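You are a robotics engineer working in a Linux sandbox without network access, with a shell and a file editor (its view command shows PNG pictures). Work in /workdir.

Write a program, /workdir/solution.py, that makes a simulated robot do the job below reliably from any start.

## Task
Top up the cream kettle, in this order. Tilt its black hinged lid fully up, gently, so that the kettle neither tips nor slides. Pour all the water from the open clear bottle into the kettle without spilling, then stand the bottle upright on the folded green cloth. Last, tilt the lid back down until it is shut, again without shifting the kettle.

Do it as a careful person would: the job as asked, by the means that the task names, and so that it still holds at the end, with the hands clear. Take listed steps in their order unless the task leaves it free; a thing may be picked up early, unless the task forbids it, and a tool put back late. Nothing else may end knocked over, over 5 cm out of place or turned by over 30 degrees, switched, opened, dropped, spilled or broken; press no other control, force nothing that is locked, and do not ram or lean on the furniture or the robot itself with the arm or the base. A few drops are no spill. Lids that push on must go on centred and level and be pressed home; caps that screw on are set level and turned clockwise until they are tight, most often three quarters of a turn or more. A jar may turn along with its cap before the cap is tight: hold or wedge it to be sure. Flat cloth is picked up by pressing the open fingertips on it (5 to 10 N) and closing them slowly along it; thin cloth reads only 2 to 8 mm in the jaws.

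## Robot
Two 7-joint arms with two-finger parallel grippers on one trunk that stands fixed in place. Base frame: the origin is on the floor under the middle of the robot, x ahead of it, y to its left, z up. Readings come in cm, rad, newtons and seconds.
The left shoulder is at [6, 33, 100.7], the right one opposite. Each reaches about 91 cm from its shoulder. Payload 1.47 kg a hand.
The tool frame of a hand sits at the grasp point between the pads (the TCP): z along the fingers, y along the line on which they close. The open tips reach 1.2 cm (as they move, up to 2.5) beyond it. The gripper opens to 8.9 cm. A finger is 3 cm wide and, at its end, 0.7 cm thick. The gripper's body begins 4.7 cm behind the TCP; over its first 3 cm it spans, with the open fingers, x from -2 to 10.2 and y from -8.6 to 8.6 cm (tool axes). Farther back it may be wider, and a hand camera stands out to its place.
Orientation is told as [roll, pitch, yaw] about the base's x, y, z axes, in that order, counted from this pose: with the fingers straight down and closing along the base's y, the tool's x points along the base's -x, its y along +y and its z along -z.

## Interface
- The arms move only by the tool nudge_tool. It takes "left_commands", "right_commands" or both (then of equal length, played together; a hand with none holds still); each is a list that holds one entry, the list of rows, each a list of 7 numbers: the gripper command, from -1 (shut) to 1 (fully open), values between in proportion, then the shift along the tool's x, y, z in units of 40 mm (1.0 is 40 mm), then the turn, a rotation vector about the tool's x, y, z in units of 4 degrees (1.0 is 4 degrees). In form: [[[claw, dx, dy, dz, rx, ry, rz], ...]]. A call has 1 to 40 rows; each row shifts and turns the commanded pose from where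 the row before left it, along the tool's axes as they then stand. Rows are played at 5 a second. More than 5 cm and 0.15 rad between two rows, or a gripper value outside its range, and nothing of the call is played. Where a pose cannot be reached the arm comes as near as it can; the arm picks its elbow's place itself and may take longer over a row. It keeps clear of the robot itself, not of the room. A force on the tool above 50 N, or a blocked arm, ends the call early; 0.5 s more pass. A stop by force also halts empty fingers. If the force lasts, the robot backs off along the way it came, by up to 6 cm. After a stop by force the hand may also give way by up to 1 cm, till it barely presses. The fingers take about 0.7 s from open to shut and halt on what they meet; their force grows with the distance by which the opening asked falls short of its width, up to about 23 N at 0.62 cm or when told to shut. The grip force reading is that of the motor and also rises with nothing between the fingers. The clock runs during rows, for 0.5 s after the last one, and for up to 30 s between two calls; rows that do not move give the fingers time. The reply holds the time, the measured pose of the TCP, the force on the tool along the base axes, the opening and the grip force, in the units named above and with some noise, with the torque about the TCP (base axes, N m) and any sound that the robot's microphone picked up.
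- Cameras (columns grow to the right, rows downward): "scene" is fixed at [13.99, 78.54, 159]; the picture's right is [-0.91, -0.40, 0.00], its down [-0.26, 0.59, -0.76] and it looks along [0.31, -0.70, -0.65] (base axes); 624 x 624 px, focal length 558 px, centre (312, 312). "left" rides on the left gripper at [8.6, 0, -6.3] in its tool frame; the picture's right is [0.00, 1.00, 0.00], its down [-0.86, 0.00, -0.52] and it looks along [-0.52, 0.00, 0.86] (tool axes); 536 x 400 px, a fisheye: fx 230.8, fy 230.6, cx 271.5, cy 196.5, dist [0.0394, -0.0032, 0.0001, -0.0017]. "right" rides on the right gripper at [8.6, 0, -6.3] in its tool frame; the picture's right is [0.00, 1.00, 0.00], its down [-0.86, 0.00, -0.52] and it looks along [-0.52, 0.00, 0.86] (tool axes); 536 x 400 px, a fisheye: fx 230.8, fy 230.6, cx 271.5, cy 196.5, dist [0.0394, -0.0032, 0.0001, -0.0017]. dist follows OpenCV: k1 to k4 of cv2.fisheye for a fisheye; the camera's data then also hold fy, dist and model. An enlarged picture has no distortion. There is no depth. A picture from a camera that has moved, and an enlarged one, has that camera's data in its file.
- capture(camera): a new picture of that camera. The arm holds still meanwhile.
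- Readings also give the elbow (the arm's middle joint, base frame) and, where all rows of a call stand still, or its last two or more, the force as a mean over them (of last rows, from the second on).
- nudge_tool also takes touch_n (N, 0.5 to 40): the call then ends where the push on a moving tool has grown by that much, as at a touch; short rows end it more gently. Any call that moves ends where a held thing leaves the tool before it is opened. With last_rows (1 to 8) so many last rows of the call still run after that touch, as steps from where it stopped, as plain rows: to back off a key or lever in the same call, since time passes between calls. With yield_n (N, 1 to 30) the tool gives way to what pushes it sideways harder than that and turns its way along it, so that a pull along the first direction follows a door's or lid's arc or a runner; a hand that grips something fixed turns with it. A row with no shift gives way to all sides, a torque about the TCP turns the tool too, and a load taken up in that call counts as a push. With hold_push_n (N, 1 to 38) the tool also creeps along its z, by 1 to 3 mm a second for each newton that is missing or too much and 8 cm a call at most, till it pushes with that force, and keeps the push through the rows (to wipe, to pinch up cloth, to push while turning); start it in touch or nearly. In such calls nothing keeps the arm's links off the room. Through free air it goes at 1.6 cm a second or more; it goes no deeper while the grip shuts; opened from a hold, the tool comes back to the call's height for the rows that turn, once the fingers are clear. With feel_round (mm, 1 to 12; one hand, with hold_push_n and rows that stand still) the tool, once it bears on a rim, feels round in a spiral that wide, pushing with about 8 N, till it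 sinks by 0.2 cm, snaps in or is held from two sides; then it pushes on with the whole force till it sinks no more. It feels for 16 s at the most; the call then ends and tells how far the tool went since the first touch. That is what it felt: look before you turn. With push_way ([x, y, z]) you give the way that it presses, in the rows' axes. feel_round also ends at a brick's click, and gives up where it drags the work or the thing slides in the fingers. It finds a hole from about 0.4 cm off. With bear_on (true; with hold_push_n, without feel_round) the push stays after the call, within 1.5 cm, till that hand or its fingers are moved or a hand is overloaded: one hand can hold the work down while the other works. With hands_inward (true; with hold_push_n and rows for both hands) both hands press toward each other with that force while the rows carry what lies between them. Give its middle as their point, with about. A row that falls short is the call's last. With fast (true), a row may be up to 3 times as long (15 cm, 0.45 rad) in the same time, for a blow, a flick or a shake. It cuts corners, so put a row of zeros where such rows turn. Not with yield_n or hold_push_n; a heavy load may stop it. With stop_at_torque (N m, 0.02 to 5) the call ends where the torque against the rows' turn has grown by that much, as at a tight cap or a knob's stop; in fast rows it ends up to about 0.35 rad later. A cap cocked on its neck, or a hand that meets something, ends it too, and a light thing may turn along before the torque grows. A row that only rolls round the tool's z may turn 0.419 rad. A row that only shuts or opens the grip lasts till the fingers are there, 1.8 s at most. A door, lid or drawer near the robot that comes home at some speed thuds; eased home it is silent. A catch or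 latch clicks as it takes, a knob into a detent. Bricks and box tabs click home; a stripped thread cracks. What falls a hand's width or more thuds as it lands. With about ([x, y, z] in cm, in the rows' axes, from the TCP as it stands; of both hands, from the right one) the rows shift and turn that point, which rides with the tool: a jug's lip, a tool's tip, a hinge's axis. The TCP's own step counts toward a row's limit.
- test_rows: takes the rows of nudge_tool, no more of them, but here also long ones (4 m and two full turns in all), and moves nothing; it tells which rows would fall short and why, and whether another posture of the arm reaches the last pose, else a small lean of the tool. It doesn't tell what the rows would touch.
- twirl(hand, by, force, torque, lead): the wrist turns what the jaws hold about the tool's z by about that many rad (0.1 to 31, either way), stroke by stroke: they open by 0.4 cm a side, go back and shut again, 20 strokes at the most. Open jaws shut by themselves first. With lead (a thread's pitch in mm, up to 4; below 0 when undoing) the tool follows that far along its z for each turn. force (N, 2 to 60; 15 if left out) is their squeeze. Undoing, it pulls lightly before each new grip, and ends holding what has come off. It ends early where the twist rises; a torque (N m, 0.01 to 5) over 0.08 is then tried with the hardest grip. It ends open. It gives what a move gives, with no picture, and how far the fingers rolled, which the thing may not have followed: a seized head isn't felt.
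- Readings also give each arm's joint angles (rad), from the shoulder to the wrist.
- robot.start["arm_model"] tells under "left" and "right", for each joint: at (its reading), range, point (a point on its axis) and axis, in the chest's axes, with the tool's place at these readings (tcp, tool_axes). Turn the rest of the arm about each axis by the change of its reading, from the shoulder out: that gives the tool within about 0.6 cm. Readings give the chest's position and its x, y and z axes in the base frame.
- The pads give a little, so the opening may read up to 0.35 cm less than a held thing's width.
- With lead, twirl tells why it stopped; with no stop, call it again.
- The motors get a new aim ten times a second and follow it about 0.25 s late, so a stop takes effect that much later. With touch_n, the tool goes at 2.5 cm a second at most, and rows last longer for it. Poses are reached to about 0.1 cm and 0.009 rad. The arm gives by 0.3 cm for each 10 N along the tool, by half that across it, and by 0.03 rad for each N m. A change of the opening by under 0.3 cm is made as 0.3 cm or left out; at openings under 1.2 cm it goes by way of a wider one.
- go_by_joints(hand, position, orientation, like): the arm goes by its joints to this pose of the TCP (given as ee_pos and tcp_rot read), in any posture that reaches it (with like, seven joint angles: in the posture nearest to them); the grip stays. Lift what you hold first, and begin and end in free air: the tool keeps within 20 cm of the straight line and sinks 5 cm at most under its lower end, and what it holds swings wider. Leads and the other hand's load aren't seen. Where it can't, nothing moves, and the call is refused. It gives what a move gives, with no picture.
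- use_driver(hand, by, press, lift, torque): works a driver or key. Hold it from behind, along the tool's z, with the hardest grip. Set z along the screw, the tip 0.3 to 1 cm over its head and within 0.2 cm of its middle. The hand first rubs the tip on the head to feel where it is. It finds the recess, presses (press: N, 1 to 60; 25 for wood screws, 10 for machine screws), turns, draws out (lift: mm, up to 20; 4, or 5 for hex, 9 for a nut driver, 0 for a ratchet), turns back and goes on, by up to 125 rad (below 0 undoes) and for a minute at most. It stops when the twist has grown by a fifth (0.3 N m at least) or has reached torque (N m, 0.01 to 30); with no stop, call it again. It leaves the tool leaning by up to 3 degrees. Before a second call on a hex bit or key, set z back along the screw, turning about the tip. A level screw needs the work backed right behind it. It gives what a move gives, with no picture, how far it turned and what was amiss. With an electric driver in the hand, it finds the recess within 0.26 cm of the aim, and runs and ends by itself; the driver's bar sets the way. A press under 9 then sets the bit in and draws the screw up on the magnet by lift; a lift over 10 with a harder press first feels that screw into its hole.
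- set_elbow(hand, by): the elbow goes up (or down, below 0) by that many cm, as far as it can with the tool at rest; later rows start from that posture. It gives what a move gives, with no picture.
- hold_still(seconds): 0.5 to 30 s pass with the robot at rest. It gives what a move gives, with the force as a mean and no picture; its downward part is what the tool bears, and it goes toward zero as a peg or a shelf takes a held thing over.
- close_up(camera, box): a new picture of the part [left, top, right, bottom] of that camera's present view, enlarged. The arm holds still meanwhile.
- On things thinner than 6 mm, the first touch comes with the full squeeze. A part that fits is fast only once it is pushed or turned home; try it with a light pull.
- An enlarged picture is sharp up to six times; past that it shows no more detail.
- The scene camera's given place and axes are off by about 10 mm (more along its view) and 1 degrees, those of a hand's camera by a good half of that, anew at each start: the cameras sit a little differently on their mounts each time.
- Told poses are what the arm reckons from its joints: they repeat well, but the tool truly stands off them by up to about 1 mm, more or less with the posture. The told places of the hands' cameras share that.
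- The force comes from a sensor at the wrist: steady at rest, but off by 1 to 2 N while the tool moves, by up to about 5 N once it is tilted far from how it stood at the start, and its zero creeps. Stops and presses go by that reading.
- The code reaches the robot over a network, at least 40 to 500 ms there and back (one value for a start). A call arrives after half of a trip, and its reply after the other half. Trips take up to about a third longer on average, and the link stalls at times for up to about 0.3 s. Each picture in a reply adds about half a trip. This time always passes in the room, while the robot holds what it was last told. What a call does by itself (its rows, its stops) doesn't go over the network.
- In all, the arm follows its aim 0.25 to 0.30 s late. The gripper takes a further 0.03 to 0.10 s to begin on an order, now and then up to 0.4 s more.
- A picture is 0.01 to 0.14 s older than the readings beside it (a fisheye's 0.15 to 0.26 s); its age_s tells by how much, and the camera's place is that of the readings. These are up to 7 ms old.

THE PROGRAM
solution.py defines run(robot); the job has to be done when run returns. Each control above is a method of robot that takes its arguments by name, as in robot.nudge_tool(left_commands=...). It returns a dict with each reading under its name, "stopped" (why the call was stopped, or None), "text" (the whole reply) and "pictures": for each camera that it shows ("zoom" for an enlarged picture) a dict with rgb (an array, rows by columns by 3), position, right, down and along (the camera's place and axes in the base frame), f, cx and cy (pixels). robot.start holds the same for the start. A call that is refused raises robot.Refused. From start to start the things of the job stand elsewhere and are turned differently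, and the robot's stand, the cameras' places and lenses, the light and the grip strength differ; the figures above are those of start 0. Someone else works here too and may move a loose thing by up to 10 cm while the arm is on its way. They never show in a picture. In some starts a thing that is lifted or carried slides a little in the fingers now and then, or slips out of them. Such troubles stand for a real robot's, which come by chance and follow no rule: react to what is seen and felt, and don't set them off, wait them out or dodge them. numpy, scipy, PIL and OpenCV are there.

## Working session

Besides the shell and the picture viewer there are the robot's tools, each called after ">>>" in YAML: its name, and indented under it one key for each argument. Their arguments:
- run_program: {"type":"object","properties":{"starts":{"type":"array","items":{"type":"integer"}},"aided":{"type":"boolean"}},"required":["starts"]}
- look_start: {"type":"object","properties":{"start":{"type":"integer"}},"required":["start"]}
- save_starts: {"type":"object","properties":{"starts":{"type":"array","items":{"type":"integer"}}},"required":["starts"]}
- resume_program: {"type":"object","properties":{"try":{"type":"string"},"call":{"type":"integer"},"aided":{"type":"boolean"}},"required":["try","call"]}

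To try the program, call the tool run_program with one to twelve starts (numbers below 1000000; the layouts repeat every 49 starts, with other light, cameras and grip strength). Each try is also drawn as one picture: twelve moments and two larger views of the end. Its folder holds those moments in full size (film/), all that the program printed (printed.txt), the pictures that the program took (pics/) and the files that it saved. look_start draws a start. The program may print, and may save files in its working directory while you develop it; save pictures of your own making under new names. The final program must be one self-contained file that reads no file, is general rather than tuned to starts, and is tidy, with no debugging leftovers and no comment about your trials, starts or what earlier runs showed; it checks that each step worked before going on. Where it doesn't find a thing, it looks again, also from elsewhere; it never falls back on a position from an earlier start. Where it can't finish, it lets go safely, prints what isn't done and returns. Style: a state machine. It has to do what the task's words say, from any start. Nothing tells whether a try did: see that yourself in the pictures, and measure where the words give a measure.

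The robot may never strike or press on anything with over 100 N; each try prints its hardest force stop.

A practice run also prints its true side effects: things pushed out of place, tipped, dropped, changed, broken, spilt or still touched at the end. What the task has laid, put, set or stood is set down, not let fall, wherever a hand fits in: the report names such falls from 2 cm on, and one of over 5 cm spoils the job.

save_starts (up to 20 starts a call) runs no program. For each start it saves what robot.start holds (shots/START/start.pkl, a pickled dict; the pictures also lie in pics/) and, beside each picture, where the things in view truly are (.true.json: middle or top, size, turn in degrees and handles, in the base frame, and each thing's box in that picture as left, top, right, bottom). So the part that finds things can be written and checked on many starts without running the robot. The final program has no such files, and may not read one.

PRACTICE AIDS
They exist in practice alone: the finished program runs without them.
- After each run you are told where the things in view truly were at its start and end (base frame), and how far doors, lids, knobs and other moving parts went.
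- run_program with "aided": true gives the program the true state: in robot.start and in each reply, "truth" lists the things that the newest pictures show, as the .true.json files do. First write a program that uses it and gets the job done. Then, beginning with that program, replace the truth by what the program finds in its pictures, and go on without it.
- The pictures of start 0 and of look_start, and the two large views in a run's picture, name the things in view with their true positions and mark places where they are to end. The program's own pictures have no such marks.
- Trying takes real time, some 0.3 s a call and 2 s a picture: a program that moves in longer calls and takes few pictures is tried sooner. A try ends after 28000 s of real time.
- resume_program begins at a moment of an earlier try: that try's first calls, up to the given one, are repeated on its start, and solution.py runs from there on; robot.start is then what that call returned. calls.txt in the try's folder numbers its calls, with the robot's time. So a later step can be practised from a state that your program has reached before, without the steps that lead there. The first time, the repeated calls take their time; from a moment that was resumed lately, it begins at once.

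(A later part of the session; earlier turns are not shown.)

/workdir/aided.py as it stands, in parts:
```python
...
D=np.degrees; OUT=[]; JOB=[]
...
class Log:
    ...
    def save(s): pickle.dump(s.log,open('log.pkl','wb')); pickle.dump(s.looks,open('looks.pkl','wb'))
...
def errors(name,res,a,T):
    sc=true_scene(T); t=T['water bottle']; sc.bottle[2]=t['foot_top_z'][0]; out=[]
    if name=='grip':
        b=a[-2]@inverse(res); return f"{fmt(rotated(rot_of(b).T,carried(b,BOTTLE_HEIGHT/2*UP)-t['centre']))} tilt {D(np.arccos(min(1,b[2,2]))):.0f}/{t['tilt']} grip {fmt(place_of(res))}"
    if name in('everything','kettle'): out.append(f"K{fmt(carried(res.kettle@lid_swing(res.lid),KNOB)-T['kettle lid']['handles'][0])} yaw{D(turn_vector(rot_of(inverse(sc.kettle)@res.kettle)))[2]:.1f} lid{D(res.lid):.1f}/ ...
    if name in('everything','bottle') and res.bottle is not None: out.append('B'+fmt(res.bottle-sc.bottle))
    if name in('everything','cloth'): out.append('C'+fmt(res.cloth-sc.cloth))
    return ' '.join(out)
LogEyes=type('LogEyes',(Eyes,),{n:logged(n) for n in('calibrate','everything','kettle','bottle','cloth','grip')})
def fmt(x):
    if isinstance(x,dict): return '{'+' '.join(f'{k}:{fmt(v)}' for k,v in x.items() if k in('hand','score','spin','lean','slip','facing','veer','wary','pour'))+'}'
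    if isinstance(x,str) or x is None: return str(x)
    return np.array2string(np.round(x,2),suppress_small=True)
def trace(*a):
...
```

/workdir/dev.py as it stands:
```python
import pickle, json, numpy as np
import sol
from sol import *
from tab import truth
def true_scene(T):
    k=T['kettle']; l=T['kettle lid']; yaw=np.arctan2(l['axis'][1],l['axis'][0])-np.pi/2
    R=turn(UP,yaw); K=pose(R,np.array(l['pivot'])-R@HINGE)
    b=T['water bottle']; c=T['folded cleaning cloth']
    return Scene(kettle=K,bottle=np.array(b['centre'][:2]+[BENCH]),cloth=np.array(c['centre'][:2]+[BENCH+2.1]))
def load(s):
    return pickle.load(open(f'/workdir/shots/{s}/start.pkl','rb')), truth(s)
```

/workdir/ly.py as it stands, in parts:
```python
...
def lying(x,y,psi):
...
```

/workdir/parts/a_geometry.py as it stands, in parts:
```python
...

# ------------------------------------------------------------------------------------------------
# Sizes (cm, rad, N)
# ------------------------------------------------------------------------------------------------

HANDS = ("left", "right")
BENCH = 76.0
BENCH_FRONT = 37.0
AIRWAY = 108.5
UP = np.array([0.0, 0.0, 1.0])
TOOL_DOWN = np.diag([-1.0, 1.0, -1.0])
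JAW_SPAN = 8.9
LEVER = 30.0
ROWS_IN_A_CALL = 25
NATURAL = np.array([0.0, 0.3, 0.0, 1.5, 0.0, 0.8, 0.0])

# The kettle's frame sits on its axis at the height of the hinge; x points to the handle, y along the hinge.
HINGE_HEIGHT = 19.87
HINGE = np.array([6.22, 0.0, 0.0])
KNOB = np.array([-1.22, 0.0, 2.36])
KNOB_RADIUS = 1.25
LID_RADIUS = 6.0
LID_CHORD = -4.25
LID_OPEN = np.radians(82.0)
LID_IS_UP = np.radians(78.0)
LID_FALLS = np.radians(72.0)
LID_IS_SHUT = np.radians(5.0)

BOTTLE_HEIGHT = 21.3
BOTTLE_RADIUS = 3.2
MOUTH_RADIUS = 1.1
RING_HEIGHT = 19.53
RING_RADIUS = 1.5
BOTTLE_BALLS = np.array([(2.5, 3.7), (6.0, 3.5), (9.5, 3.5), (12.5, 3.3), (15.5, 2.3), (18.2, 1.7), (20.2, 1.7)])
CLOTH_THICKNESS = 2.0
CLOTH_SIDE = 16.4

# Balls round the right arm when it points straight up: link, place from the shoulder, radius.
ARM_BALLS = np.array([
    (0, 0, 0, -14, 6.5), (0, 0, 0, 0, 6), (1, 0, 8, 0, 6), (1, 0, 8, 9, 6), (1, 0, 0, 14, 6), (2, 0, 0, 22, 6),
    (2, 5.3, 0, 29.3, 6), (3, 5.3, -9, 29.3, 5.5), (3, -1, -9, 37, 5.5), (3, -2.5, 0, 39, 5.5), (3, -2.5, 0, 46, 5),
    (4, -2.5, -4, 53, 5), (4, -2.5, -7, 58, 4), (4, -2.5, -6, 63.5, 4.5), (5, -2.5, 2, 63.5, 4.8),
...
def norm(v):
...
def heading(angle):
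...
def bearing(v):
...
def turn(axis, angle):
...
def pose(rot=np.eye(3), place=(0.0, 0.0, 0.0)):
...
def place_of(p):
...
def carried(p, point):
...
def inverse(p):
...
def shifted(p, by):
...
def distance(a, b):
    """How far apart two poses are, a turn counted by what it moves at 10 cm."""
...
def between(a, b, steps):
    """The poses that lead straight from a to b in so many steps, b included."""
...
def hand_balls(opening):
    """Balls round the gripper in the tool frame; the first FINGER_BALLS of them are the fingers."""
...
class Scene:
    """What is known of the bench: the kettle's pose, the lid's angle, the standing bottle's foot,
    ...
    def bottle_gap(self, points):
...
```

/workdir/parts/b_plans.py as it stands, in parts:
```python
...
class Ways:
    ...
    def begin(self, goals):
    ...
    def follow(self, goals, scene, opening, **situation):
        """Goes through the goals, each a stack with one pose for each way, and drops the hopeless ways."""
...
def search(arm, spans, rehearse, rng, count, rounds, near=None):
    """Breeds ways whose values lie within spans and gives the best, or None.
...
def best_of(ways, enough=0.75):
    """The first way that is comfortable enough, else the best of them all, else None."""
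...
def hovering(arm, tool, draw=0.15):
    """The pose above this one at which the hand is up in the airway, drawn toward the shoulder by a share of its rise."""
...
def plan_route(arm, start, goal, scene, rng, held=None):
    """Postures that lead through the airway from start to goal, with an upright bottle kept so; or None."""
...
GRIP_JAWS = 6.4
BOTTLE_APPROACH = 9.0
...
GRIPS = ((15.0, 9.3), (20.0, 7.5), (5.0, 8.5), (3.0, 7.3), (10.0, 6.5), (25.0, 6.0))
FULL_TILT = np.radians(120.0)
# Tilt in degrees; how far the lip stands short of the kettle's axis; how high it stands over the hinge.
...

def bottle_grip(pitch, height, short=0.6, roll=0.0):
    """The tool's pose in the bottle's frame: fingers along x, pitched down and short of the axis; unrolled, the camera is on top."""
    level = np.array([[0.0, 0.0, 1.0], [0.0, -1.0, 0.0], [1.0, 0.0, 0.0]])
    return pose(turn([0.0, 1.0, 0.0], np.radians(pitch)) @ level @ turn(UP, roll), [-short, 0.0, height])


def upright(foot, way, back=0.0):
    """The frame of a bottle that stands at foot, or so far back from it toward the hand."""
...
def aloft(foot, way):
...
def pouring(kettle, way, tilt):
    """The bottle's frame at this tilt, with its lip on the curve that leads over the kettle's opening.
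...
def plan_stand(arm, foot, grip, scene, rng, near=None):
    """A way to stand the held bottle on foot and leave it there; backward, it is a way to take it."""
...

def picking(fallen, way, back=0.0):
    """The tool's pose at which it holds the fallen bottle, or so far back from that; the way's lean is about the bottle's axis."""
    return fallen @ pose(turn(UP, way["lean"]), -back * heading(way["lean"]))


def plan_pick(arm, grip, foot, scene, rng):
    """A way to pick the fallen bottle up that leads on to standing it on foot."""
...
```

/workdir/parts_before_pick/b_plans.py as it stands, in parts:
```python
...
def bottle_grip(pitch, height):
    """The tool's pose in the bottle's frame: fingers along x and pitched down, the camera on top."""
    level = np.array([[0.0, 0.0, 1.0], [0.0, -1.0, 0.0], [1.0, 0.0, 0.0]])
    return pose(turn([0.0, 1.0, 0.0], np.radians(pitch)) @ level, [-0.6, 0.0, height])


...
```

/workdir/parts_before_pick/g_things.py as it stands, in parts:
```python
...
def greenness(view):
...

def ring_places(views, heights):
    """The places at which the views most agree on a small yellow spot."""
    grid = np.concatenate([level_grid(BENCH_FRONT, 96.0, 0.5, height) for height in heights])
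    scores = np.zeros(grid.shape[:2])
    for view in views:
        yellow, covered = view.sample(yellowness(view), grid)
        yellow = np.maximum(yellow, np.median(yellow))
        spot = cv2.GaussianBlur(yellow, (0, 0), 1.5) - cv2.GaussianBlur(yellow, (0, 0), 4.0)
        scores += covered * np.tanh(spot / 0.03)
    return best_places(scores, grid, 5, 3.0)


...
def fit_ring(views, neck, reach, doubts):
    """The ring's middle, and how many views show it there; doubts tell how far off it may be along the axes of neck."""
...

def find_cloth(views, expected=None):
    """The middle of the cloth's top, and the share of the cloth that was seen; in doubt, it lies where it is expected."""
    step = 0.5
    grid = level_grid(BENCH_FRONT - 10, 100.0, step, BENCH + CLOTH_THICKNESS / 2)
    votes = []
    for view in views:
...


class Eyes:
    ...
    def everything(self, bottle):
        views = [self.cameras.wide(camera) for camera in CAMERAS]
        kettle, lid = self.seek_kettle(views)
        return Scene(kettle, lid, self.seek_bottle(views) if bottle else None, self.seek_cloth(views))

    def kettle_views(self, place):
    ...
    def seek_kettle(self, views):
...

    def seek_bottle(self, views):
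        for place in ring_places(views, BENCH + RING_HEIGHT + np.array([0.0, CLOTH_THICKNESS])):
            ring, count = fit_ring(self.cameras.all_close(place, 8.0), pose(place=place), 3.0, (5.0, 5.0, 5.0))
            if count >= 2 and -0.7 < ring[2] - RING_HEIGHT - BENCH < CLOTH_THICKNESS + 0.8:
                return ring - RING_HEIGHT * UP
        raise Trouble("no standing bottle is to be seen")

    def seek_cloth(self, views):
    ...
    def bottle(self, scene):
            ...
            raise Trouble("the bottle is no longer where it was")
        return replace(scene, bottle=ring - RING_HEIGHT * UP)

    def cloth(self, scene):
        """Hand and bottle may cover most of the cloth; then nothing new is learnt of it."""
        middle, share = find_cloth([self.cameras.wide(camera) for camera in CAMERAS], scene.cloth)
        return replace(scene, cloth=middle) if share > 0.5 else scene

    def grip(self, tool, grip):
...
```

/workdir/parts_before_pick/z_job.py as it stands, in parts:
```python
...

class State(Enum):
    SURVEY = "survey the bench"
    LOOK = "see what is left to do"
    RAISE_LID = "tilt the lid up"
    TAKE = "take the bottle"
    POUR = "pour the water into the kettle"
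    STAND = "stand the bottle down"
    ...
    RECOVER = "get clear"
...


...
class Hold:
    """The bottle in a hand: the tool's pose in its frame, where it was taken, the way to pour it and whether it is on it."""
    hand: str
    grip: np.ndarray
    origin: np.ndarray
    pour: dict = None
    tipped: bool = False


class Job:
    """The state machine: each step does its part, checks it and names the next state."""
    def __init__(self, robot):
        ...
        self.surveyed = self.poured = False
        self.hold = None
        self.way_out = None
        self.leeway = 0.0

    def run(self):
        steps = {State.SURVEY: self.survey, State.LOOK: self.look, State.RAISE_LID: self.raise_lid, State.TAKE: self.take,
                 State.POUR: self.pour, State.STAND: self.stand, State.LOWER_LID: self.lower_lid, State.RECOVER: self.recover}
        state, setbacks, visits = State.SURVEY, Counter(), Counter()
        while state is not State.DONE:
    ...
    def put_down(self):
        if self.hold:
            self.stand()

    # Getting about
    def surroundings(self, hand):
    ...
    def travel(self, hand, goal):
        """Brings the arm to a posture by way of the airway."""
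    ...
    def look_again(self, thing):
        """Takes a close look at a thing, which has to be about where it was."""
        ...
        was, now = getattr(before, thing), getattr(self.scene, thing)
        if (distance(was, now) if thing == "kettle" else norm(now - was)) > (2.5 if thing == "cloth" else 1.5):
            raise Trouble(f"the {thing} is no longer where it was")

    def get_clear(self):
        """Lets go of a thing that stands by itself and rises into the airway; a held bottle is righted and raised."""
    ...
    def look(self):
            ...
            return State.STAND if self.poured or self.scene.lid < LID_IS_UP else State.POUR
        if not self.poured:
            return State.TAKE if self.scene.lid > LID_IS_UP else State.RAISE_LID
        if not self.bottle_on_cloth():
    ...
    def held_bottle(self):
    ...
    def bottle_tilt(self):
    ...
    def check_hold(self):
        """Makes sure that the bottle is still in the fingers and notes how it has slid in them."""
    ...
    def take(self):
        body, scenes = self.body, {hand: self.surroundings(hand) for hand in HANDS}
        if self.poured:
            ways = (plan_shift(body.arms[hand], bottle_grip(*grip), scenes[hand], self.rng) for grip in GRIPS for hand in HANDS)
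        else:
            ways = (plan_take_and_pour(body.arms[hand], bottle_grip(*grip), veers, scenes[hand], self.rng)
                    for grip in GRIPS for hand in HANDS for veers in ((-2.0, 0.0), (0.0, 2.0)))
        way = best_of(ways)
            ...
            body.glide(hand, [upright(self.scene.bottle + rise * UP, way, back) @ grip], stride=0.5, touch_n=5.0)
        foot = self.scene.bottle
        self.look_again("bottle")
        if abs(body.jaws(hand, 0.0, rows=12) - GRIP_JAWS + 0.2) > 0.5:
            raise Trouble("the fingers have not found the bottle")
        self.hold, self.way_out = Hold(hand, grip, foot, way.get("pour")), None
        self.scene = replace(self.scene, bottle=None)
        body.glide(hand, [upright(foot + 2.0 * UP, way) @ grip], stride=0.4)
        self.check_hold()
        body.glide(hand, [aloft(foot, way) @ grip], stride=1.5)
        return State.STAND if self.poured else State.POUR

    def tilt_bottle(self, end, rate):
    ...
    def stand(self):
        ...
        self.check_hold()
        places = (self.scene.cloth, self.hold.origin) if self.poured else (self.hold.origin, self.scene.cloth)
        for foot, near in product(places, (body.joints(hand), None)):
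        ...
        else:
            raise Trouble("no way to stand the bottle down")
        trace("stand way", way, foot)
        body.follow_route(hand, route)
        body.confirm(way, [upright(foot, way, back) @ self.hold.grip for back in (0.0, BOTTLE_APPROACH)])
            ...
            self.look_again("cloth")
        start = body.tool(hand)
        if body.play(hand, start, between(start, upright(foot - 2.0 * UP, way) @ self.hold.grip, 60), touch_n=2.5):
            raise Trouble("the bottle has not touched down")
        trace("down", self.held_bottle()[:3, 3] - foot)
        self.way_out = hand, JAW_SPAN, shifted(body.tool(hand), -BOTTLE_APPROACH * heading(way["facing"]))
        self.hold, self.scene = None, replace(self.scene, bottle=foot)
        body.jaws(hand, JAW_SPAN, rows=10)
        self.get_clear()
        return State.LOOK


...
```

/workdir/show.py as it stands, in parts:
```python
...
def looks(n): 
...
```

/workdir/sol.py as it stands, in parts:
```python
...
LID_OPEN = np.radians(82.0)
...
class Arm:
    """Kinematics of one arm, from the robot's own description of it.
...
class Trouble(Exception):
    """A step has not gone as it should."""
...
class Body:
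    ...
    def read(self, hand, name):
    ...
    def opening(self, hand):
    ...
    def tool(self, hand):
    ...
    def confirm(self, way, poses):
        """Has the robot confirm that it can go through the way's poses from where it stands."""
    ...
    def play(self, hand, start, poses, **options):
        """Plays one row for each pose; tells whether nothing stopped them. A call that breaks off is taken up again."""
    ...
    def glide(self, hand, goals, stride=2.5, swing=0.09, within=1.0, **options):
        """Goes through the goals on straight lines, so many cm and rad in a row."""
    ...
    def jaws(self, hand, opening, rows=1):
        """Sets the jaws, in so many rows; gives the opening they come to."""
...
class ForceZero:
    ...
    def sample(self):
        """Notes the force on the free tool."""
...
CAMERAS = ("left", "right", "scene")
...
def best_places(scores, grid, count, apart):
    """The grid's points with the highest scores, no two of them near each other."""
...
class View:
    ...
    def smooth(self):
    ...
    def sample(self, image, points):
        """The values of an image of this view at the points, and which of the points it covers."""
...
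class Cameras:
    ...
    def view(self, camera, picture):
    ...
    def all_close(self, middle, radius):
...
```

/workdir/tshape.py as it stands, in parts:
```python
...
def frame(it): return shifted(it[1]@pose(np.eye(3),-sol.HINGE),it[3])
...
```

```bash
cd /workdir && python3 - <<'EOF'
def sub(path, old, new):
    s=open(path).read(); assert s.count(old)==1,(path,old,s.count(old))
    open(path,'w').write(s.replace(old,new))
A='parts/a_geometry.py'; B='parts/b_plans.py'; G='parts/g_things.py'; J='parts/z_job.py'
sub(B,'''def bottle_grip(pitch, height, short=0.6, roll=0.0):
    """The tool's pose in the bottle's frame: fingers along x, pitched down and short of the axis; unrolled, the camera is on top."""''','''def bottle_grip(pitch, height, short=0.6):
    """The tool's pose in the bottle's frame: fingers along x, pitched down and short of the axis, the camera on top."""''')
sub(B,''' @ level @ turn(UP, roll), ''',''' @ level, ''')
sub(B,'''FULL_TILT = np''','''GRIPS_WHEN_FALLEN = ((15.0, 9.3), (0.0, 9.3), (25.0, 7.0), (-10.0, 11.0))
FULL_TILT = np''')
sub(B,'''    """The tool's pose at which it holds the fallen bottle, or so far back from that; the way's lean is about the bottle's axis."""''','''    """The fallen bottle's frame, turned about its axis by the way's lean; or so far back from there toward the hand."""''')
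sub(A,'''BOTTLE_BALLS =''','''LABEL_WHITE = (8.1, 9.1, 10.1)
LABEL_GREEN = (5.7, 6.05, 6.4, 6.8)
BOTTLE_BALLS =''')
sub(G,'''def find_cloth(''','''def lying(ring, yaw):
    """The pose of a bottle that lies with its ring there and its mouth pointing that way."""
    along = heading(yaw)
    down = np.broadcast_to(-UP, along.shape)
    return pose(np.stack([down, np.cross(along, down), along], -1), ring - RING_HEIGHT * along)


def label_likeness(view, bottles):
    """How well the view shows the white label with its green lower edge for each pose of the bottle, from 0 to 1."""
    toward, front = bearing(carried(inverse(bottles), view.eye)), np.linspace(-1.1, 1.1, 9)

    def shades(image, angles, radius, heights):
        around = heading(toward[:, None] + angles)[:, :, None] * radius + np.outer(heights, UP)
        values, covered = view.sample(image, carried(bottles[:, None], around.reshape(len(bottles), -1, 3)))
        return values.reshape(around.shape[:3]), covered.all(1)

    whiteness = np.log(view.smooth.min(-1) + 10)
    white, covered = shades(whiteness, front, BOTTLE_RADIUS, LABEL_WHITE)
    sides, beside = (shades(whiteness, [-np.pi / 2, np.pi / 2], BOTTLE_RADIUS + by, LABEL_WHITE)[0] for by in (-0.6, 0.6))
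    edge = shades(whiteness, front, BOTTLE_RADIUS, LABEL_GREEN)[0].min(-1, keepdims=True)
    green = shades(greenness(view), front, BOTTLE_RADIUS, LABEL_GREEN)[0].max(-1, keepdims=True)
    signs = [np.tanh((white - edge) / 0.5), np.tanh(green / 0.2), 0.6 + 0.4 * np.tanh((sides - beside) / 0.3)]
    return np.prod([np.maximum(sign.mean((1, 2)), 0) for sign in signs], 0) * covered


def fit_fallen(views, ring, yaws):
    """The pose of a lying bottle whose ring is about there, and how well the views show it; 0 without the ring."""
    for reach in (3.0, 1.5):
        likeness = np.sum([label_likeness(view, lying(ring, yaws)) for view in views], 0)
        neck = lying(ring, yaws[likeness.argmax()]) @ pose(place=RING_HEIGHT * UP)
        ring, count = fit_ring(views, neck, reach, (0.3, 3.0, 3.0))
    likeness = np.array([label_likeness(view, lying(ring, yaws)) for view in views])
    return lying(ring, yaws[ndimage.gaussian_filter1d(likeness.sum(0), 1.5).argmax()]), likeness.max() * (count > 0)


def find_cloth(''')
EOF
./build.sh; cat > tf.py <<'EOF'
from show import *
L=looks('028_start18')
for i in range(21,30):
    V=L[i]['views'][:3]; P=ring_places(V,BENCH+3.2+np.array([0.,2.])); print(i,np.round(P,1).tolist())
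    for p in P:
        b,s=fit_fallen(V,p,np.radians(np.arange(0,360,1.5))); print('   ',carried(b,BOTTLE_HEIGHT/2*UP).round(1),D(bearing(b[:3,2])).round(),round(s,2),[round(float(label_likeness(v,b[None])[0]),2) for v in V])
EOF
python3 tf.py
```

```text
21 [[57.5, 4.5, 79.2], [85.5, -53.5, 81.2], [88.5, -13.5, 81.2], [57.5, 2.0, 81.2], [88.0, -49.0, 79.2]]
    [63.8 -1.8 79.2] 135.0 0.0 [0.06, 0.0, 0.0]
    [ 76.7 -54.4  81.2] 6.0 0.0 [0.04, 0.0, 0.01]
    [84.  -6.2 81.2] -57.0 0.59 [0.0, 0.05, 0.59]
    [61.9 -5.7 81.2] 120.0 0.0 [0.16, 0.0, 0.0]
    [ 96.8 -50.2  79.2] 172.0 0.0 [0.07, 0.06, 0.0]
22 [[57.5, 4.5, 79.2], [87.5, -49.0, 79.2], [89.0, -14.5, 79.2], [90.5, -48.0, 79.2], [57.5, 2.0, 81.2]]
    [54.3 -3.8 79.2] 69.0 0.0 [0.06, 0.0, 0.0]
    [ 96.3 -49.9  79.2] 174.0 0.0 [0.05, 0.05, 0.0]
    [81.6 -9.7 79.2] -33.0 0.0 [0.14, 0.15, 0.01]
    [ 99.1 -50.1  79.2] 166.0 0.0 [0.08, 0.03, 0.0]
    [63.1 -4.9 81.2] 129.0 0.0 [0.18, 0.0, 0.0]
23 [[57.5, 4.0, 79.2], [88.5, -14.0, 79.2], [52.0, -56.0, 79.2], [59.5, 5.5, 81.2], [59.0, 53.0, 79.2]]
    [64.1 -1.9 79.2] 138.0 0.0 [0.02, 0.0, 0.0]
    [84.3 -6.  79.3] -57.0 0.6 [0.39, 0.08, 0.6]
    [ 60.4 -59.   79.2] 160.0 0.0 [0.03, 0.03, 0.01]
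    [66.9  0.7 81.2] 147.0 0.0 [0.03, 0.0, 0.0]
    [57.2 44.3 79.2] 78.0 0.0 [0.06, 0.09, 0.04]
24 [[57.5, 5.0, 79.2], [88.5, -48.5, 79.2], [91.5, -47.0, 79.2], [58.5, 2.0, 81.2], [86.0, -53.5, 81.2]]
    [63.8 -1.3 79.2] 135.0 0.0 [0.05, 0.0, 0.0]
    [ 97.4 -49.2  79.2] 176.0 0.0 [0.07, 0.03, 0.0]
    [ 82.8 -48.6  79.2] 10.0 0.0 [0.04, 0.1, 0.0]
    [65.9 -2.8 81.2] 147.0 0.0 [0.11, 0.0, 0.0]
    [ 94.8 -52.3  81.2] -173.0 0.0 [0.0, 0.05, 0.0]
25 [[57.5, 5.5, 79.2], [88.5, -13.0, 81.2], [88.5, -48.0, 79.2], [58.5, 2.0, 81.2], [90.5, -14.0, 79.2]]
    [63.8 -0.8 79.2] 135.0 0.0 [0.04, 0.0, 0.0]
    [84.  -6.  80.2] -57.0 0.59 [0.0, 0.5, 0.59]
    [ 97.3 -49.2  79.2] 172.0 0.0 [0.08, 0.0, 0.0]
    [65.8 -3.  81.2] 146.0 0.0 [0.11, 0.0, 0.0]
    [84.3 -5.9 79.3] -57.0 0.59 [0.15, 0.53, 0.59]
26 [[57.5, 5.0, 79.2], [85.5, -53.5, 81.2], [57.5, 2.0, 81.2], [88.0, -48.0, 81.2], [88.5, -13.0, 81.2]]
    [63.3 -1.8 79.2] 130.0 0.0 [0.05, 0.0, 0.0]
    [ 94.2 -51.9  81.2] -170.0 0.0 [0.0, 0.04, 0.0]
    [61.9 -5.7 81.2] 120.0 0.0 [0.14, 0.0, 0.0]
    [ 96.9 -47.8  81.2] -179.0 0.0 [0.08, 0.02, 0.0]
    [84.  -6.1 81.2] -57.0 0.59 [0.0, 0.05, 0.59]
27 [[57.5, 4.5, 79.2], [89.0, -14.5, 79.2], [90.0, -48.0, 79.2], [57.5, 2.0, 81.2], [87.5, -48.5, 81.2]]
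    [54.5 -3.9 79.2] 70.0 0.0 [0.06, 0.0, 0.0]
    [81.6 -9.7 79.2] -33.0 0.0 [0.14, 0.18, 0.01]
    [ 98.6 -50.1  79.2] 166.0 0.0 [0.1, 0.03, 0.0]
    [63.3 -4.8 81.2] 130.0 0.0 [0.17, 0.0, 0.0]
    [ 96.4 -48.5  81.2] 180.0 0.0 [0.08, 0.03, 0.0]
28 [[57.5, 4.0, 79.2], [89.5, -14.0, 79.2], [90.0, -48.0, 79.2], [52.0, -56.0, 79.2], [87.0, -49.5, 79.2]]
    [62.9 11.  79.2] -128.0 0.0 [0.01, 0.0, 0.0]
    [84.2 -6.  79.3] -57.0 0.59 [0.37, 0.1, 0.59]
    [ 98.8 -49.4  79.2] 171.0 0.0 [0.0, 0.03, 0.0]
    [ 60.4 -58.7  79.2] 162.0 0.0 [0.03, 0.03, 0.01]
    [ 95.8 -50.9  79.2] 171.0 0.0 [0.0, 0.06, 0.0]
29 [[57.5, 5.0, 79.2], [88.5, -48.5, 79.2], [58.5, 2.0, 81.2], [86.0, -53.5, 81.2], [89.0, -13.0, 81.2]]
    [63.8 -1.3 79.2] 135.0 0.0 [0.06, 0.0, 0.0]
    [ 97.4 -49.2  79.2] 176.0 0.0 [0.08, 0.02, 0.0]
    [61.7 -6.3 81.2] 111.0 0.0 [0.12, 0.0, 0.0]
    [ 94.8 -52.3  81.2] -173.0 0.0 [0.0, 0.05, 0.0]
    [83.8 -6.3 81.2] -56.0 0.59 [0.0, 0.2, 0.56]
```

```bash
cd /workdir && python3 - <<'EOF'
def sub(path, old, new):
    s=open(path).read(); assert s.count(old)==1,(path,old,s.count(old))
    open(path,'w').write(s.replace(old,new))
A='parts/a_geometry.py'; B='parts/b_plans.py'; G='parts/g_things.py'; J='parts/z_job.py'
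sub(G,'def ring_places(views, heights):','def ring_places(views, heights, count):')
sub(G,'return best_places(scores, grid, 5, 3.0)','return best_places(scores, grid, count, 3.0)')
sub(G,'''def fit_fallen(views, ring, yaws):
    """The pose of a lying bottle whose ring is about there, and how well the views show it; 0 without the ring."""
    for reach in (3.0, 1.5):
        likeness = np.sum([label_likeness(view, lying(ring, yaws)) for view in views], 0)
        neck = lying(ring, yaws[likeness.argmax()]) @ pose(place=RING_HEIGHT * UP)
        ring, count = fit_ring(views, neck, reach, (0.3, 3.0, 3.0))
    likeness = np.array([label_likeness(view, lying(ring, yaws)) for view in views])
    return lying(ring, yaws[ndimage.gaussian_filter1d(likeness.sum(0), 1.5).argmax()]), likeness.max() * (count > 0)
''','''def fit_fallen(views, ring):
    """The pose of a lying bottle whose ring is about there; None if the views show none."""
    def likeliest():
        bottles = lying(ring, np.radians(np.arange(0, 360, 1.5)))
        likeness = np.array([label_likeness(view, bottles) for view in views])
        best = ndimage.gaussian_filter1d(likeness.sum(0), 1.5, mode="wrap").argmax()
        return bottles[best], likeness[:, best].max()

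    for reach in (3.0, 1.5):
        ring, count = fit_ring(views, likeliest()[0] @ pose(place=RING_HEIGHT * UP), reach, (0.3, 3.0, 3.0))
    bottle, likeness = likeliest()
    trace("fallen", ring, count, likeness)
    return bottle if count and likeness > 0.3 and -0.7 < ring[2] - BOTTLE_RADIUS - BENCH < CLOTH_THICKNESS + 1.5 else None
''')
sub(G,'''        kettle, lid = self.seek_kettle(views)
        return Scene(kettle, lid, self.seek_bottle(views) if bottle else None, self.seek_cloth(views))
''','''        scene = Scene(*self.seek_kettle(views), cloth=self.seek_cloth(views))
        return self.seek_bottle(views, scene) if bottle else scene
''')
sub(G,'''    def seek_bottle(self, views):
        for place in ring_places(views, BENCH + RING_HEIGHT + np.array([0.0, CLOTH_THICKNESS])):''','''    def seek_bottle(self, views, scene):
        for place in ring_places(views, BENCH + RING_HEIGHT + np.array([0.0, CLOTH_THICKNESS]), 5):''')
sub(G,'''                return ring - RING_HEIGHT * UP
        raise Trouble("no standing bottle is to be seen")
''','''                return replace(scene, bottle=ring - RING_HEIGHT * UP)
        for place in ring_places(views, [BENCH + BOTTLE_RADIUS], 8):
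            fallen = fit_fallen(self.cameras.all_close(place, 17.0), place)
            if fallen is not None:
                return replace(scene, fallen=fallen)
        raise Trouble("the bottle is not to be seen")
''')
sub(G,'''    def cloth(self, scene):
''','''    def fallen(self, scene):
        ring = carried(scene.fallen, RING_HEIGHT * UP)
        fallen = fit_fallen(self.cameras.all_close(ring, 17.0), ring)
        if fallen is None:
            raise Trouble("the bottle no longer lies where it lay")
        return replace(scene, fallen=fallen)

    def cloth(self, scene):
''')
sub(J,'''    POUR = "pour''','''    PICK_UP = "pick the fallen bottle up"
    POUR = "pour''')
sub(J,'''the tool's pose in its frame, where it was taken, the way to pour it and whether it is on it."""''','''the tool's pose in its frame, the way to pour it and whether it is on that way."""''')
sub(J,'''    origin: np.ndarray
''','')
sub(J,'''        self.hold = None
        self.way_out = None
''','''        self.hold = self.stood_at = self.way_out = None
''')
sub(J,'''State.TAKE: self.take,
                 State.POUR: self.pour, State.STAND: self.stand, State.LOWER_LID: self.lower_lid, State.RECOVER: self.recover}''','''State.TAKE: self.take,
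                 State.PICK_UP: self.pick_up, State.POUR: self.pour, State.STAND: self.stand, State.LOWER_LID: self.lower_lid,
                 State.RECOVER: self.recover}''')
sub(J,'''        if (distance(was, now) if thing == "kettle" else norm(now - was)) > (2.5 if thing == "cloth" else 1.5):
            raise Trouble(f"the {thing} is no longer where it was")''','''        if (distance(was, now) if now.ndim == 2 else norm(now - was)) > LEEWAY_OF_THINGS[thing]:
            raise Trouble("a thing is no longer where it was")''')
sub(J,'''

class State(Enum):''','''# How far off a thing may turn out to be without a new plan.
LEEWAY_OF_THINGS = {"kettle": 1.5, "bottle": 1.5, "cloth": 2.5, "fallen": 4.0}


class State(Enum):''')
sub(J,'''        if not self.poured:
            return State.TAKE if''','''        if self.scene.fallen is not None:
            if not self.poured:
                raise Trouble("the bottle has fallen over with its water")
            return State.PICK_UP
        if not self.poured:
            return State.TAKE if''')
sub(J,'''        foot = self.scene.bottle
        self.look_again("bottle")
        if abs(body.jaws(hand, 0.0, rows=12) - GRIP_JAWS + 0.2) > 0.5:
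            raise Trouble("the fingers have not found the bottle")
        self.hold, self.way_out = Hold(hand, grip, foot, way.get("pour")), None
        self.scene = replace(self.scene, bottle=None)
        body.glide(hand, [upright(foot + 2.0 * UP, way) @ grip], stride=0.4)
        self.check_hold()
        body.glide(hand, [aloft(foot, way) @ grip], stride=1.5)
        return State.STAND if self.poured else State.POUR
''','''        self.stood_at = self.scene.bottle
        self.look_again("bottle")
        self.grasp(way)
        body.glide(hand, [aloft(self.stood_at, way) @ grip], stride=1.5)
        return State.STAND if self.poured else State.POUR

    def pick_up(self):
        """Takes the empty bottle from above after it has slipped out of the fingers."""
        body = self.body
        way = best_of(plan_pick(body.arms[hand], bottle_grip(*grip, short=1.0), foot, self.surroundings(hand), self.rng)
                      for foot in (self.scene.cloth, self.stood_at) for grip in GRIPS_WHEN_FALLEN for hand in HANDS)
        if way is None:
            raise Trouble("no way to pick the bottle up")
        hand, grip = way["hand"], way["grip"]
        trace("pick way", way, grip[:3, 3])
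        body.jaws(hand, JAW_SPAN)
        self.travel(hand, way["hover"])
        body.confirm(way, [picking(self.scene.fallen, way, back) @ grip for back in (BOTTLE_APPROACH, 0.0)])
        for back in (BOTTLE_APPROACH, 4.5, 0.0):
            self.look_again("fallen")
            off = picking(self.scene.fallen, way, BOTTLE_APPROACH) @ grip
            self.way_out = hand, JAW_SPAN, off
            body.glide(hand, [picking(self.scene.fallen, way, back) @ grip], stride=0.5, touch_n=5.0)
        self.grasp(way)
        body.glide(hand, [off, hovering(body.arms[hand], off, way["draw"])], stride=1.5)
        return State.STAND

    def grasp(self, way):
        """Shuts the fingers on the bottle, lifts it a little and makes sure that it has come along."""
        body, hand = self.body, way["hand"]
        if abs(body.jaws(hand, 0.0, rows=12) - GRIP_JAWS + 0.2) > 0.5:
            raise Trouble("the fingers have not found the bottle")
        self.hold, self.way_out = Hold(hand, way["grip"], way.get("pour")), None
        self.scene = replace(self.scene, bottle=None, fallen=None)
        body.glide(hand, [shifted(body.tool(hand), 2.0 * UP)], stride=0.4)
        self.check_hold()
''')
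sub(J,'''(self.scene.cloth, self.hold.origin) if self.poured else (self.hold.origin, self.scene.cloth)''','''(self.scene.cloth, self.stood_at) if self.poured else (self.stood_at, self.scene.cloth)''')
s=open('aided.py').read()
s=s.replace("'kettle','bottle','cloth','grip')})","'kettle','bottle','cloth','grip','fallen')})")
s=s.replace("""    if name in('everything','cloth'):""","""    if name in('everything','fallen') and res.fallen is not None: out.append(f"F{fmt(carried(res.fallen,BOTTLE_HEIGHT/2*UP)-t['centre'])} head {D(bearing(res.fallen[:3,2])):.0f}/{t['yaw']} tilt {t['tilt']}")
    if name in('everything','cloth'):""")
s=s.replace("'wary','pour'))","'wary','pour','draw'))")
s+='''
def resume(robot,mounts,stood_at,before=None):
    """Go on from a moment after the pouring."""
    robot=Log(robot); sol.trace=trace; sol.print=both; sol.Eyes=LogEyes; sol.Cameras=LogCameras
    import pickle
    r=robot.r; pics={}
    for c in CAMERAS: rep=r.capture(camera=c); pics[c]=rep['pictures'][c]
    class R:
        start=dict(r.start,pictures=pics); Refused=r.Refused
        def __getattr__(s,n): return getattr(r,n)
    robot.start=R.start
    try:
        JOB.append(Job(robot)); j=JOB[0]; j.cameras.errors=pickle.load(open(mounts,'rb')); j.surveyed=j.poured=True; j.stood_at=np.array(stood_at)
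        if before: before(j)
        j.survey=lambda: State.LOOK
        j.run()
    finally: robot.save()
'''
open('aided.py','w').write(s)
EOF
./build.sh; python3 -c "import sol"; python3 - <<'EOF'
import pickle
L=pickle.load(open('/workdir/runs/028_start18/log.pkl','rb')); print(L[0][2].keys())
import sys; sys.path.insert(0,'/workdir')
from dev import *
d,T=load(18); print(true_scene(T))
EOF
sed -n 186,200p runs/028_start18/calls.txt; cat > solution.py <<'EOF'
import sys; sys.path.insert(0,'/workdir')
import aided
def run(robot): aided.resume(robot,'/workdir/runs/028_start18/mounts.pkl',[66.0,4.0,76.0])
EOF
```

```text
dict_keys(['stopped', 'text', 'time_s', 'left_ee_pos', 'left_tcp_rot', 'left_contact_force', 'left_moment', 'left_opening', 'left_finger_force', 'left_joint angles', 'left_elbow', 'right_ee_pos', 'right_tcp_rot', 'right_contact_force', 'right_moment', 'right_opening', 'right_finger_force', 'right_joint angles', 'right_elbow', 'chest position', 'chest axes', 'truth'])
Scene(kettle=array([[  0.58876489,   0.80830434,   0.        ,  74.73788239],
       [ -0.80830434,   0.58876489,   0.        , -22.57234701],
       [  0.        ,   0.        ,   1.        ,  95.9       ],
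       [  0.        ,   0.        ,   0.        ,   1.        ]]), lid=0.0, bottle=array([55.3, 15.3, 76. ]), cloth=array([59.5, 44.3, 78.1]), fallen=None, idle_arm=None, leeway=0.0)
186 275.4 s close_up
187 278.5 s go_by_joints
188 279.9 s go_by_joints
189 283.9 s nudge_tool
190 284.8 s nudge_tool
191 285.7 s nudge_tool
192 287.2 s go_by_joints
193 288.6 s go_by_joints
194 289.9 s go_by_joints
195 291.3 s go_by_joints
196 292.6 s go_by_joints
197 292.7 s capture
198 292.9 s capture
199 293.1 s capture
200 294.1 s close_up
```

```bash
cd /workdir && sed -i 's/\[66.0,4.0,76.0\]/[55.3,15.3,76.0]/' solution.py
```

```text
(no output)
```

>>> resume_program:
  try: "028_start18"
  call: 196
  aided: true

```text
start 18: the program ran to its end; ended at 377 s after 189 calls; force stops 0; side effects: water bottle tipped; water bottle was dropped, not set down; picture: runs/033_start18/film.png
truly, at the start (base frame, cm): kettle lid middle [75.0, -22.9, 95.9], turned to -0.0 degrees (shut 0.0, open 82.0); water bottle middle [55.3, 15.3, 86.6], turned 60.0 degrees; kettle middle [76.7, -25.2, 85.8], turned -54.0 degrees; folded cleaning cloth middle [59.5, 44.3, 77.0], turned 21.0 degrees
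truly, at the end (base frame, cm): kettle lid middle [78.0, -26.9, 101.6], turned to 82.0 degrees (shut 0.0, open 82.0); water bottle middle [84.2, -5.9, 79.2], turned 33.0 degrees; kettle middle [76.7, -25.1, 85.8], turned -54.0 degrees; folded cleaning cloth middle [59.5, 44.3, 77.0], turned 21.0 degrees
truly, parts that move: kettle lid turns from 0 (shut) to 82 (open) degrees: -0 at the start, -0 to 82 on the way, 82 at the end; kettle switch turns from 0 (shut) to 14 (open) degrees: -0 at the start, -0 to -0 on the way, 0 at the end
  no way to pick the bottle up
  no way to pick the bottle up
  no way to pick the bottle up
  no way to pick the bottle up
  no way to pick the bottle up
Could not pick the fallen bottle up. Not done: standing the empty bottle on the cloth, shutting the lid.
```

```bash
cd /workdir && head -12 runs/033_start18/trace.txt; cat > ly2.py <<'EOF'
from dev import *
import sys,time
np.set_printoptions(suppress=True,precision=2,linewidth=200)
d,T=load(18); sc=true_scene(T); sc.lid=LID_OPEN; home=sc.bottle; sc.bottle=None
z=heading(np.radians(-57.)); sc.fallen=lying(np.array([84.2,-5.9,79.2])+z*(RING_HEIGHT-BOTTLE_HEIGHT/2),np.radians(-57.))
rng=np.random.default_rng(0)
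for h in HANDS:
  arm=Arm(h,d)
  for g in [(15,9.3),(0,9.3),(25,7),(-10,11),(0,6),(10,5),(-10,8)]:
    for short in (1.0,1.5):
      grip=bottle_grip(*g,short); res=[]
      for stage in range(3):
        def rehearse(ways):
            ways.begin(picking(sc.fallen, ways) @ grip)
            ways.follow([picking(sc.fallen, ways) @ grip], sc, JAW_SPAN, floor=BENCH - (0.2 if stage else 5))
            if stage==2:
                off = picking(sc.fallen, ways, BOTTLE_APPROACH) @ grip
                ways.follow([off] + between(off, hovering(arm, off, ways["draw"]), 4), sc, JAW_SPAN, held=inverse(grip))
            return -0.5 * np.abs(ways["lean"]) - 0.2 * ways["draw"]
        w=search(arm, {"lean": (-0.9, 0.9), "draw": (0.0, 0.9)}, rehearse, rng, 400, 3)
        res.append(w and f"{w['score']:.2f} lean {w['lean']:.2f} draw {w['draw']:.1f}"+(f" {w['first']}" if stage==0 else ''))
      print(h,g,short,res)
EOF
python3 ly2.py
```

```text
293 s: survey the bench
293 s: see what is left to do
    fallen [57.5  5.  79.2] 0 0.06 
    fallen [ 89.  -48.5  79.2] 0 0.15 
    fallen [ 89.14 -13.49  79.1 ] 2 0.9 
    eye 0 everything K[ 0.17  0.06 -0.04] yaw0.5 lid81.3/82.0 F[ 0.1  -0.14 -0.1 ] head -57/33.0 tilt 90 C[-0.5 -0.3 -0.1]
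293 s: pick the fallen bottle up
  no way to pick the bottle up
293 s: get clear
293 s: see what is left to do
    fallen [57.5  5.  79.2] 0 0.06 
    fallen [ 88.  -57.   79.2] 0 0.09 
left (15, 9.3) 1.0 [None, None, None]
left (15, 9.3) 1.5 [None, None, None]
left (0, 9.3) 1.0 [None, None, None]
left (0, 9.3) 1.5 [None, None, None]
left (25, 7) 1.0 [None, None, None]
left (25, 7) 1.5 [None, None, None]
left (-10, 11) 1.0 [None, None, None]
left (-10, 11) 1.5 [None, None, None]
left (0, 6) 1.0 [None, None, None]
left (0, 6) 1.5 [None, None, None]
left (10, 5) 1.0 [None, None, None]
left (10, 5) 1.5 [None, None, None]
left (-10, 8) 1.0 [None, None, None]
left (-10, 8) 1.5 [None, None, None]
right (15, 9.3) 1.0 [None, None, None]
right (15, 9.3) 1.5 [None, None, None]
right (0, 9.3) 1.0 [None, None, None]
right (0, 9.3) 1.5 [None, None, None]
right (25, 7) 1.0 [None, None, None]
right (25, 7) 1.5 [None, None, None]
right (-10, 11) 1.0 [None, None, None]
right (-10, 11) 1.5 [None, None, None]
right (0, 6) 1.0 ['0.22 lean 0.60 draw 0.1 [ 0.6   1.16 -0.41  1.    0.86  0.52  0.89]', '0.09 lean 0.55 draw 0.0', None]
right (0, 6) 1.5 ['0.28 lean 0.58 draw 0.1 [ 0.67  1.19 -0.56  0.99  1.    0.6   0.85]', '0.26 lean 0.57 draw 0.0', '0.03 lean 0.49 draw 0.3']
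right (10, 5) 1.0 [None, None, None]
right (10, 5) 1.5 [None, None, None]
right (-10, 8) 1.0 ['0.57 lean 0.61 draw 0.0 [ 0.85  1.37 -1.    0.98  1.32  0.64  0.91]', '0.14 lean 0.53 draw 0.0', None]
right (-10, 8) 1.5 ['0.59 lean 0.58 draw 0.0 [ 0.93  1.66 -1.6   0.98  1.87  0.97  0.93]', '0.37 lean 0.52 draw 0.1', '0.19 lean 0.46 draw 0.2']
```

```bash
cd /workdir && python3 - <<'EOF'
def sub(path, old, new):
    s=open(path).read(); assert s.count(old)==1,(path,old,s.count(old))
    open(path,'w').write(s.replace(old,new))
A='parts/a_geometry.py'; B='parts/b_plans.py'; G='parts/g_things.py'; J='parts/z_job.py'
s=open(B).read(); s=s[:s.index('def picking(')]
s+='''# ------------------------------------------------------------------------------------------------
# Planning with a bottle that has slipped out of the fingers and lies on the bench
# ------------------------------------------------------------------------------------------------

# Grips from which it can be stood up, and grips that reach farther but only serve to fetch it nearer.
PICKING_GRIPS = ((15.0, 9.3, 1.0), (0.0, 9.3, 1.0), (25.0, 7.0, 1.0), (-10.0, 11.0, 1.0))
FETCHING_GRIPS = ((-20.0, 6.5, 1.2), (-35.0, 5.0, 1.2), (-50.0, 4.0, 1.0), (-5.0, 5.0, 1.4))


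def lying(ring, yaw):
    """The pose of a bottle that lies with its ring there and its mouth pointing that way."""
    along = heading(yaw)
    down = np.broadcast_to(-UP, along.shape)
    return pose(np.stack([down, np.cross(along, down), along], -1), ring - RING_HEIGHT * along)


def leaning(berth, way, back=0.0):
    """The frame of a lying bottle, turned about its axis by the way's lean; or so far back from there toward the hand."""
    return berth @ pose(turn(UP, way["lean"]), -back * heading(way["lean"]))


def plan_lay(arm, berth, grip, scene, rng):
    """A way to lay the held bottle in the pose berth and leave it there; backward, it is a way to pick it up."""
    def rehearse(ways):
        ways.begin(leaning(berth, ways) @ grip)
        ways.follow([leaning(berth, ways) @ grip], scene, JAW_SPAN, floor=BENCH - 0.2)
        off = leaning(berth, ways, BOTTLE_APPROACH) @ grip
        ways.follow([off] + between(off, hovering(arm, off, ways["draw"]), 4), scene, JAW_SPAN, held=inverse(grip))
        ways["hover"] = ways["q"]
        return -0.5 * np.abs(ways["lean"]) - 0.2 * ways["draw"]

    way = search(arm, {"lean": (-0.7, 0.7), "draw": (0.0, 0.9)}, rehearse, rng, 400, 3)
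    return way and dict(way, berth=berth, grip=grip)


def plan_pick(arm, grip, foot, scene, rng):
    """A way to pick the fallen bottle up that leads on to standing it on foot."""
    pick = plan_lay(arm, scene.fallen, grip, scene, rng)
    stand = pick and plan_stand(arm, foot, grip, scene, rng, near=pick["hover"])
    if not stand or plan_route(arm, pick["hover"], stand["first"], scene, rng, inverse(grip)) is None:
        return None
    return dict(pick, score=min(pick["score"], stand["score"]))
'''
s=s.replace('''GRIPS_WHEN_FALLEN = ((15.0, 9.3), (0.0, 9.3), (25.0, 7.0), (-10.0, 11.0))
''','')
open(B,'w').write(s)
s=open(G).read(); a=s.index('def lying('); b=s.index('def label_likeness'); open(G,'w').write(s[:a]+s[b:])
s=open(J).read(); s=s.replace('picking(self.scene','leaning(self.scene'); open(J,'w').write(s)
sub(J,'''        body = self.body
        way = best_of(plan_pick(body.arms[hand], bottle_grip(*grip, short=1.0), foot, self.surroundings(hand), self.rng)
                      for foot in (self.scene.cloth, self.stood_at) for grip in GRIPS_WHEN_FALLEN for hand in HANDS)
''','''        body, scenes = self.body, {hand: self.surroundings(hand) for hand in HANDS}
        way = best_of(plan_pick(body.arms[hand], bottle_grip(*grip), foot, scenes[hand], self.rng)
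                      for foot in (self.scene.cloth, self.stood_at) for grip in PICKING_GRIPS for hand in HANDS)
        way = way or best_of(plan_lay(body.arms[hand], self.scene.fallen, bottle_grip(*grip), scenes[hand], self.rng)
                             for grip in FETCHING_GRIPS for hand in HANDS)
''')
sub(J,'''        else:
            raise Trouble("no way to stand the bottle down")
''','''        else:
            if self.poured and self.bottle_tilt() > 1.0:
                return State.LAY
            raise Trouble("no way to stand the bottle down")
''')
sub(J,'''        start = body.tool(hand)
        if body.play(hand, start, between(start, upright(foot - 2.0 * UP, way) @ self.hold.grip, 60), touch_n=2.5):
            raise Trouble("the bottle has not touched down")
        trace("down", self.held_bottle()[:3, 3] - foot)
        self.way_out = hand, JAW_SPAN, shifted(body.tool(hand), -BOTTLE_APPROACH * heading(way["facing"]))
        self.hold, self.scene = None, replace(self.scene, bottle=foot)
        body.jaws(hand, JAW_SPAN, rows=10)
        self.get_clear()
        return State.LOOK
''','''        self.set_down(upright(foot, way))
        self.scene = replace(self.scene, bottle=foot)
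        self.get_clear()
        return State.LOOK

    def lay(self):
        """Lays the fetched bottle down within easy reach, where it can be taken by a better grip."""
        body, hand, grip = self.body, self.hold.hand, self.hold.grip
        middle = np.array([min(self.stood_at[0], 58.0), self.stood_at[1], BENCH + BOTTLE_RADIUS])
        way = best_of(plan_lay(body.arms[hand], lying(middle + 9.0 * heading(yaw), yaw), grip, self.surroundings(hand), self.rng)
                      for yaw in (0.0, -0.8, 0.8, -1.6, 1.6))
        if way is None:
            raise Trouble("no way to lay the bottle down")
        self.travel(hand, way["hover"])
        body.glide(hand, [leaning(way["berth"], way, back) @ grip for back in (BOTTLE_APPROACH, 4.0)], stride=1.5)
        self.set_down(leaning(way["berth"], way))
        self.get_clear()
        return State.LOOK

    def set_down(self, frame):
        """Lowers the held bottle toward this frame until it is felt to touch, and opens the fingers."""
        body, hand = self.body, self.hold.hand
        start = body.tool(hand)
        if body.play(hand, start, between(start, shifted(frame, -2.0 * UP) @ self.hold.grip, 60), touch_n=2.5):
            raise Trouble("the bottle has not touched down")
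        if body.opening(hand) < GRIP_JAWS - 1.5:
            raise Trouble("the bottle has slipped from the fingers")
        trace("down", self.held_bottle()[:3, 3] - place_of(frame))
        self.hold, self.way_out = None, (hand, JAW_SPAN, shifted(body.tool(hand), -BOTTLE_APPROACH * frame[:3, 0]))
        body.jaws(hand, JAW_SPAN, rows=10)
''')
sub(J,'''    POUR = "pour''','''    LAY = "lay the bottle down nearer"
    POUR = "pour''')
sub(J,'''State.PICK_UP: self.pick_up, State.POUR: self.pour, State.STAND: self.stand, State.LOWER_LID: self.lower_lid,
                 State.RECOVER''','''State.PICK_UP: self.pick_up, State.LAY: self.lay, State.POUR: self.pour, State.STAND: self.stand,
                 State.LOWER_LID: self.lower_lid, State.RECOVER''')
sub(J,'''        if self.hold:
            self.stand()
''','''        if self.hold and self.stand() is State.LAY:
            self.lay()
''')
EOF
./build.sh; cat > ly2.py <<'EOF'
from dev import *
import sys,time
np.set_printoptions(suppress=True,precision=2,linewidth=200)
d,T=load(18); sc=true_scene(T); sc.lid=LID_OPEN; home=sc.bottle; sc.bottle=None
rng=np.random.default_rng(0)
for x,y,a in [(84.2,-5.9,-57),(84,-6,0),(84,0,-90),(84,0,90),(84,0,180),(84,0,135),(88,10,30),(88,10,-150),(84,25,60)]:
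  z=heading(np.radians(float(a))); sc.fallen=lying(np.array([x,y,79.2])+z*(RING_HEIGHT-BOTTLE_HEIGHT/2),np.radians(float(a))); out=[]
  for h in HANDS:
    arm=Arm(h,d)
    for g in PICKING_GRIPS+FETCHING_GRIPS:
      w=plan_lay(arm,sc.fallen,bottle_grip(*g),sc,rng)
      if w: out.append(f"{h[0]}{g[:2]} {w['score']:.2f}")
  print(x,y,a,out)
for g in PICKING_GRIPS+FETCHING_GRIPS:
    G=bottle_grip(*g); b=hand_balls(GRIP_JAWS)[8:]; P=carried(G,b[:,:3]); print(g,(Scene(bottle=np.zeros(3)).bottle_gap(P)-b[:,3]).round(1))
EOF
python3 ly2.py
```

```text
84.2 -5.9 -57 ['l(-20.0, 6.5) 0.24', 'l(-35.0, 5.0) 0.96', 'l(-50.0, 4.0) 1.00', 'r(-20.0, 6.5) 0.42', 'r(-35.0, 5.0) 0.29', 'r(-5.0, 5.0) 0.45']
84 -6 0 ['l(-20.0, 6.5) 0.20', 'l(-35.0, 5.0) 0.84', 'l(-50.0, 4.0) 0.75', 'r(-20.0, 6.5) 0.13', 'r(-35.0, 5.0) 0.84', 'r(-50.0, 4.0) 0.75']
84 0 -90 ['l(0.0, 9.3) 0.01', 'l(-10.0, 11.0) 0.04', 'l(-20.0, 6.5) 0.35', 'l(-35.0, 5.0) 0.38', 'l(-50.0, 4.0) 0.15', 'l(-5.0, 5.0) 0.43']
84 0 90 ['l(15.0, 9.3) 0.03', 'r(0.0, 9.3) 0.02', 'r(-10.0, 11.0) 0.02', 'r(-5.0, 5.0) 0.17']
84 0 180 []
84 0 135 []
88 10 30 ['l(-20.0, 6.5) 0.56', 'l(-35.0, 5.0) 0.91', 'l(-50.0, 4.0) 1.00', 'l(-5.0, 5.0) 0.39', 'r(-50.0, 4.0) 0.79']
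88 10 -150 []
84 25 60 ['l(15.0, 9.3) 0.32', 'l(0.0, 9.3) 0.69', 'l(25.0, 7.0) 0.13', 'l(-10.0, 11.0) 0.72', 'l(-20.0, 6.5) 0.95', 'l(-35.0, 5.0) 1.00', 'l(-50.0, 4.0) 0.93', 'l(-5.0, 5.0) 0.99']
(15.0, 9.3, 1.0) [4.8 4.8 2.4 2.4 5.4 5.4 9.1 6.9 7.1 3.2]
(0.0, 9.3, 1.0) [5.  5.  2.7 2.7 5.9 5.9 9.4 6.2 8.4 5.9]
(25.0, 7.0, 1.0) [4.6 4.6 2.  2.  4.7 4.7 8.3 7.  5.4 1.1]
(-10.0, 11.0, 1.0) [4.9 4.9 2.6 2.6 5.7 5.7 9.2 5.3 9.1 7.4]
(-20.0, 6.5, 1.2) [4.9 4.9 2.4 2.4 5.3 5.3 8.6 4.3 9.  7.2]
(-35.0, 5.0, 1.2) [4.3 4.3 1.6 1.6 3.9 3.9 6.7 1.9 9.1 8.4]
(-50.0, 4.0, 1.0) [ 3.4  3.4  0.1  0.1  1.6  1.6  3.7 -1.   8.1  8.5]
(-5.0, 5.0, 1.4) [5.3 5.3 3.  3.  6.2 6.2 9.7 6.2 8.3 5.8]
```

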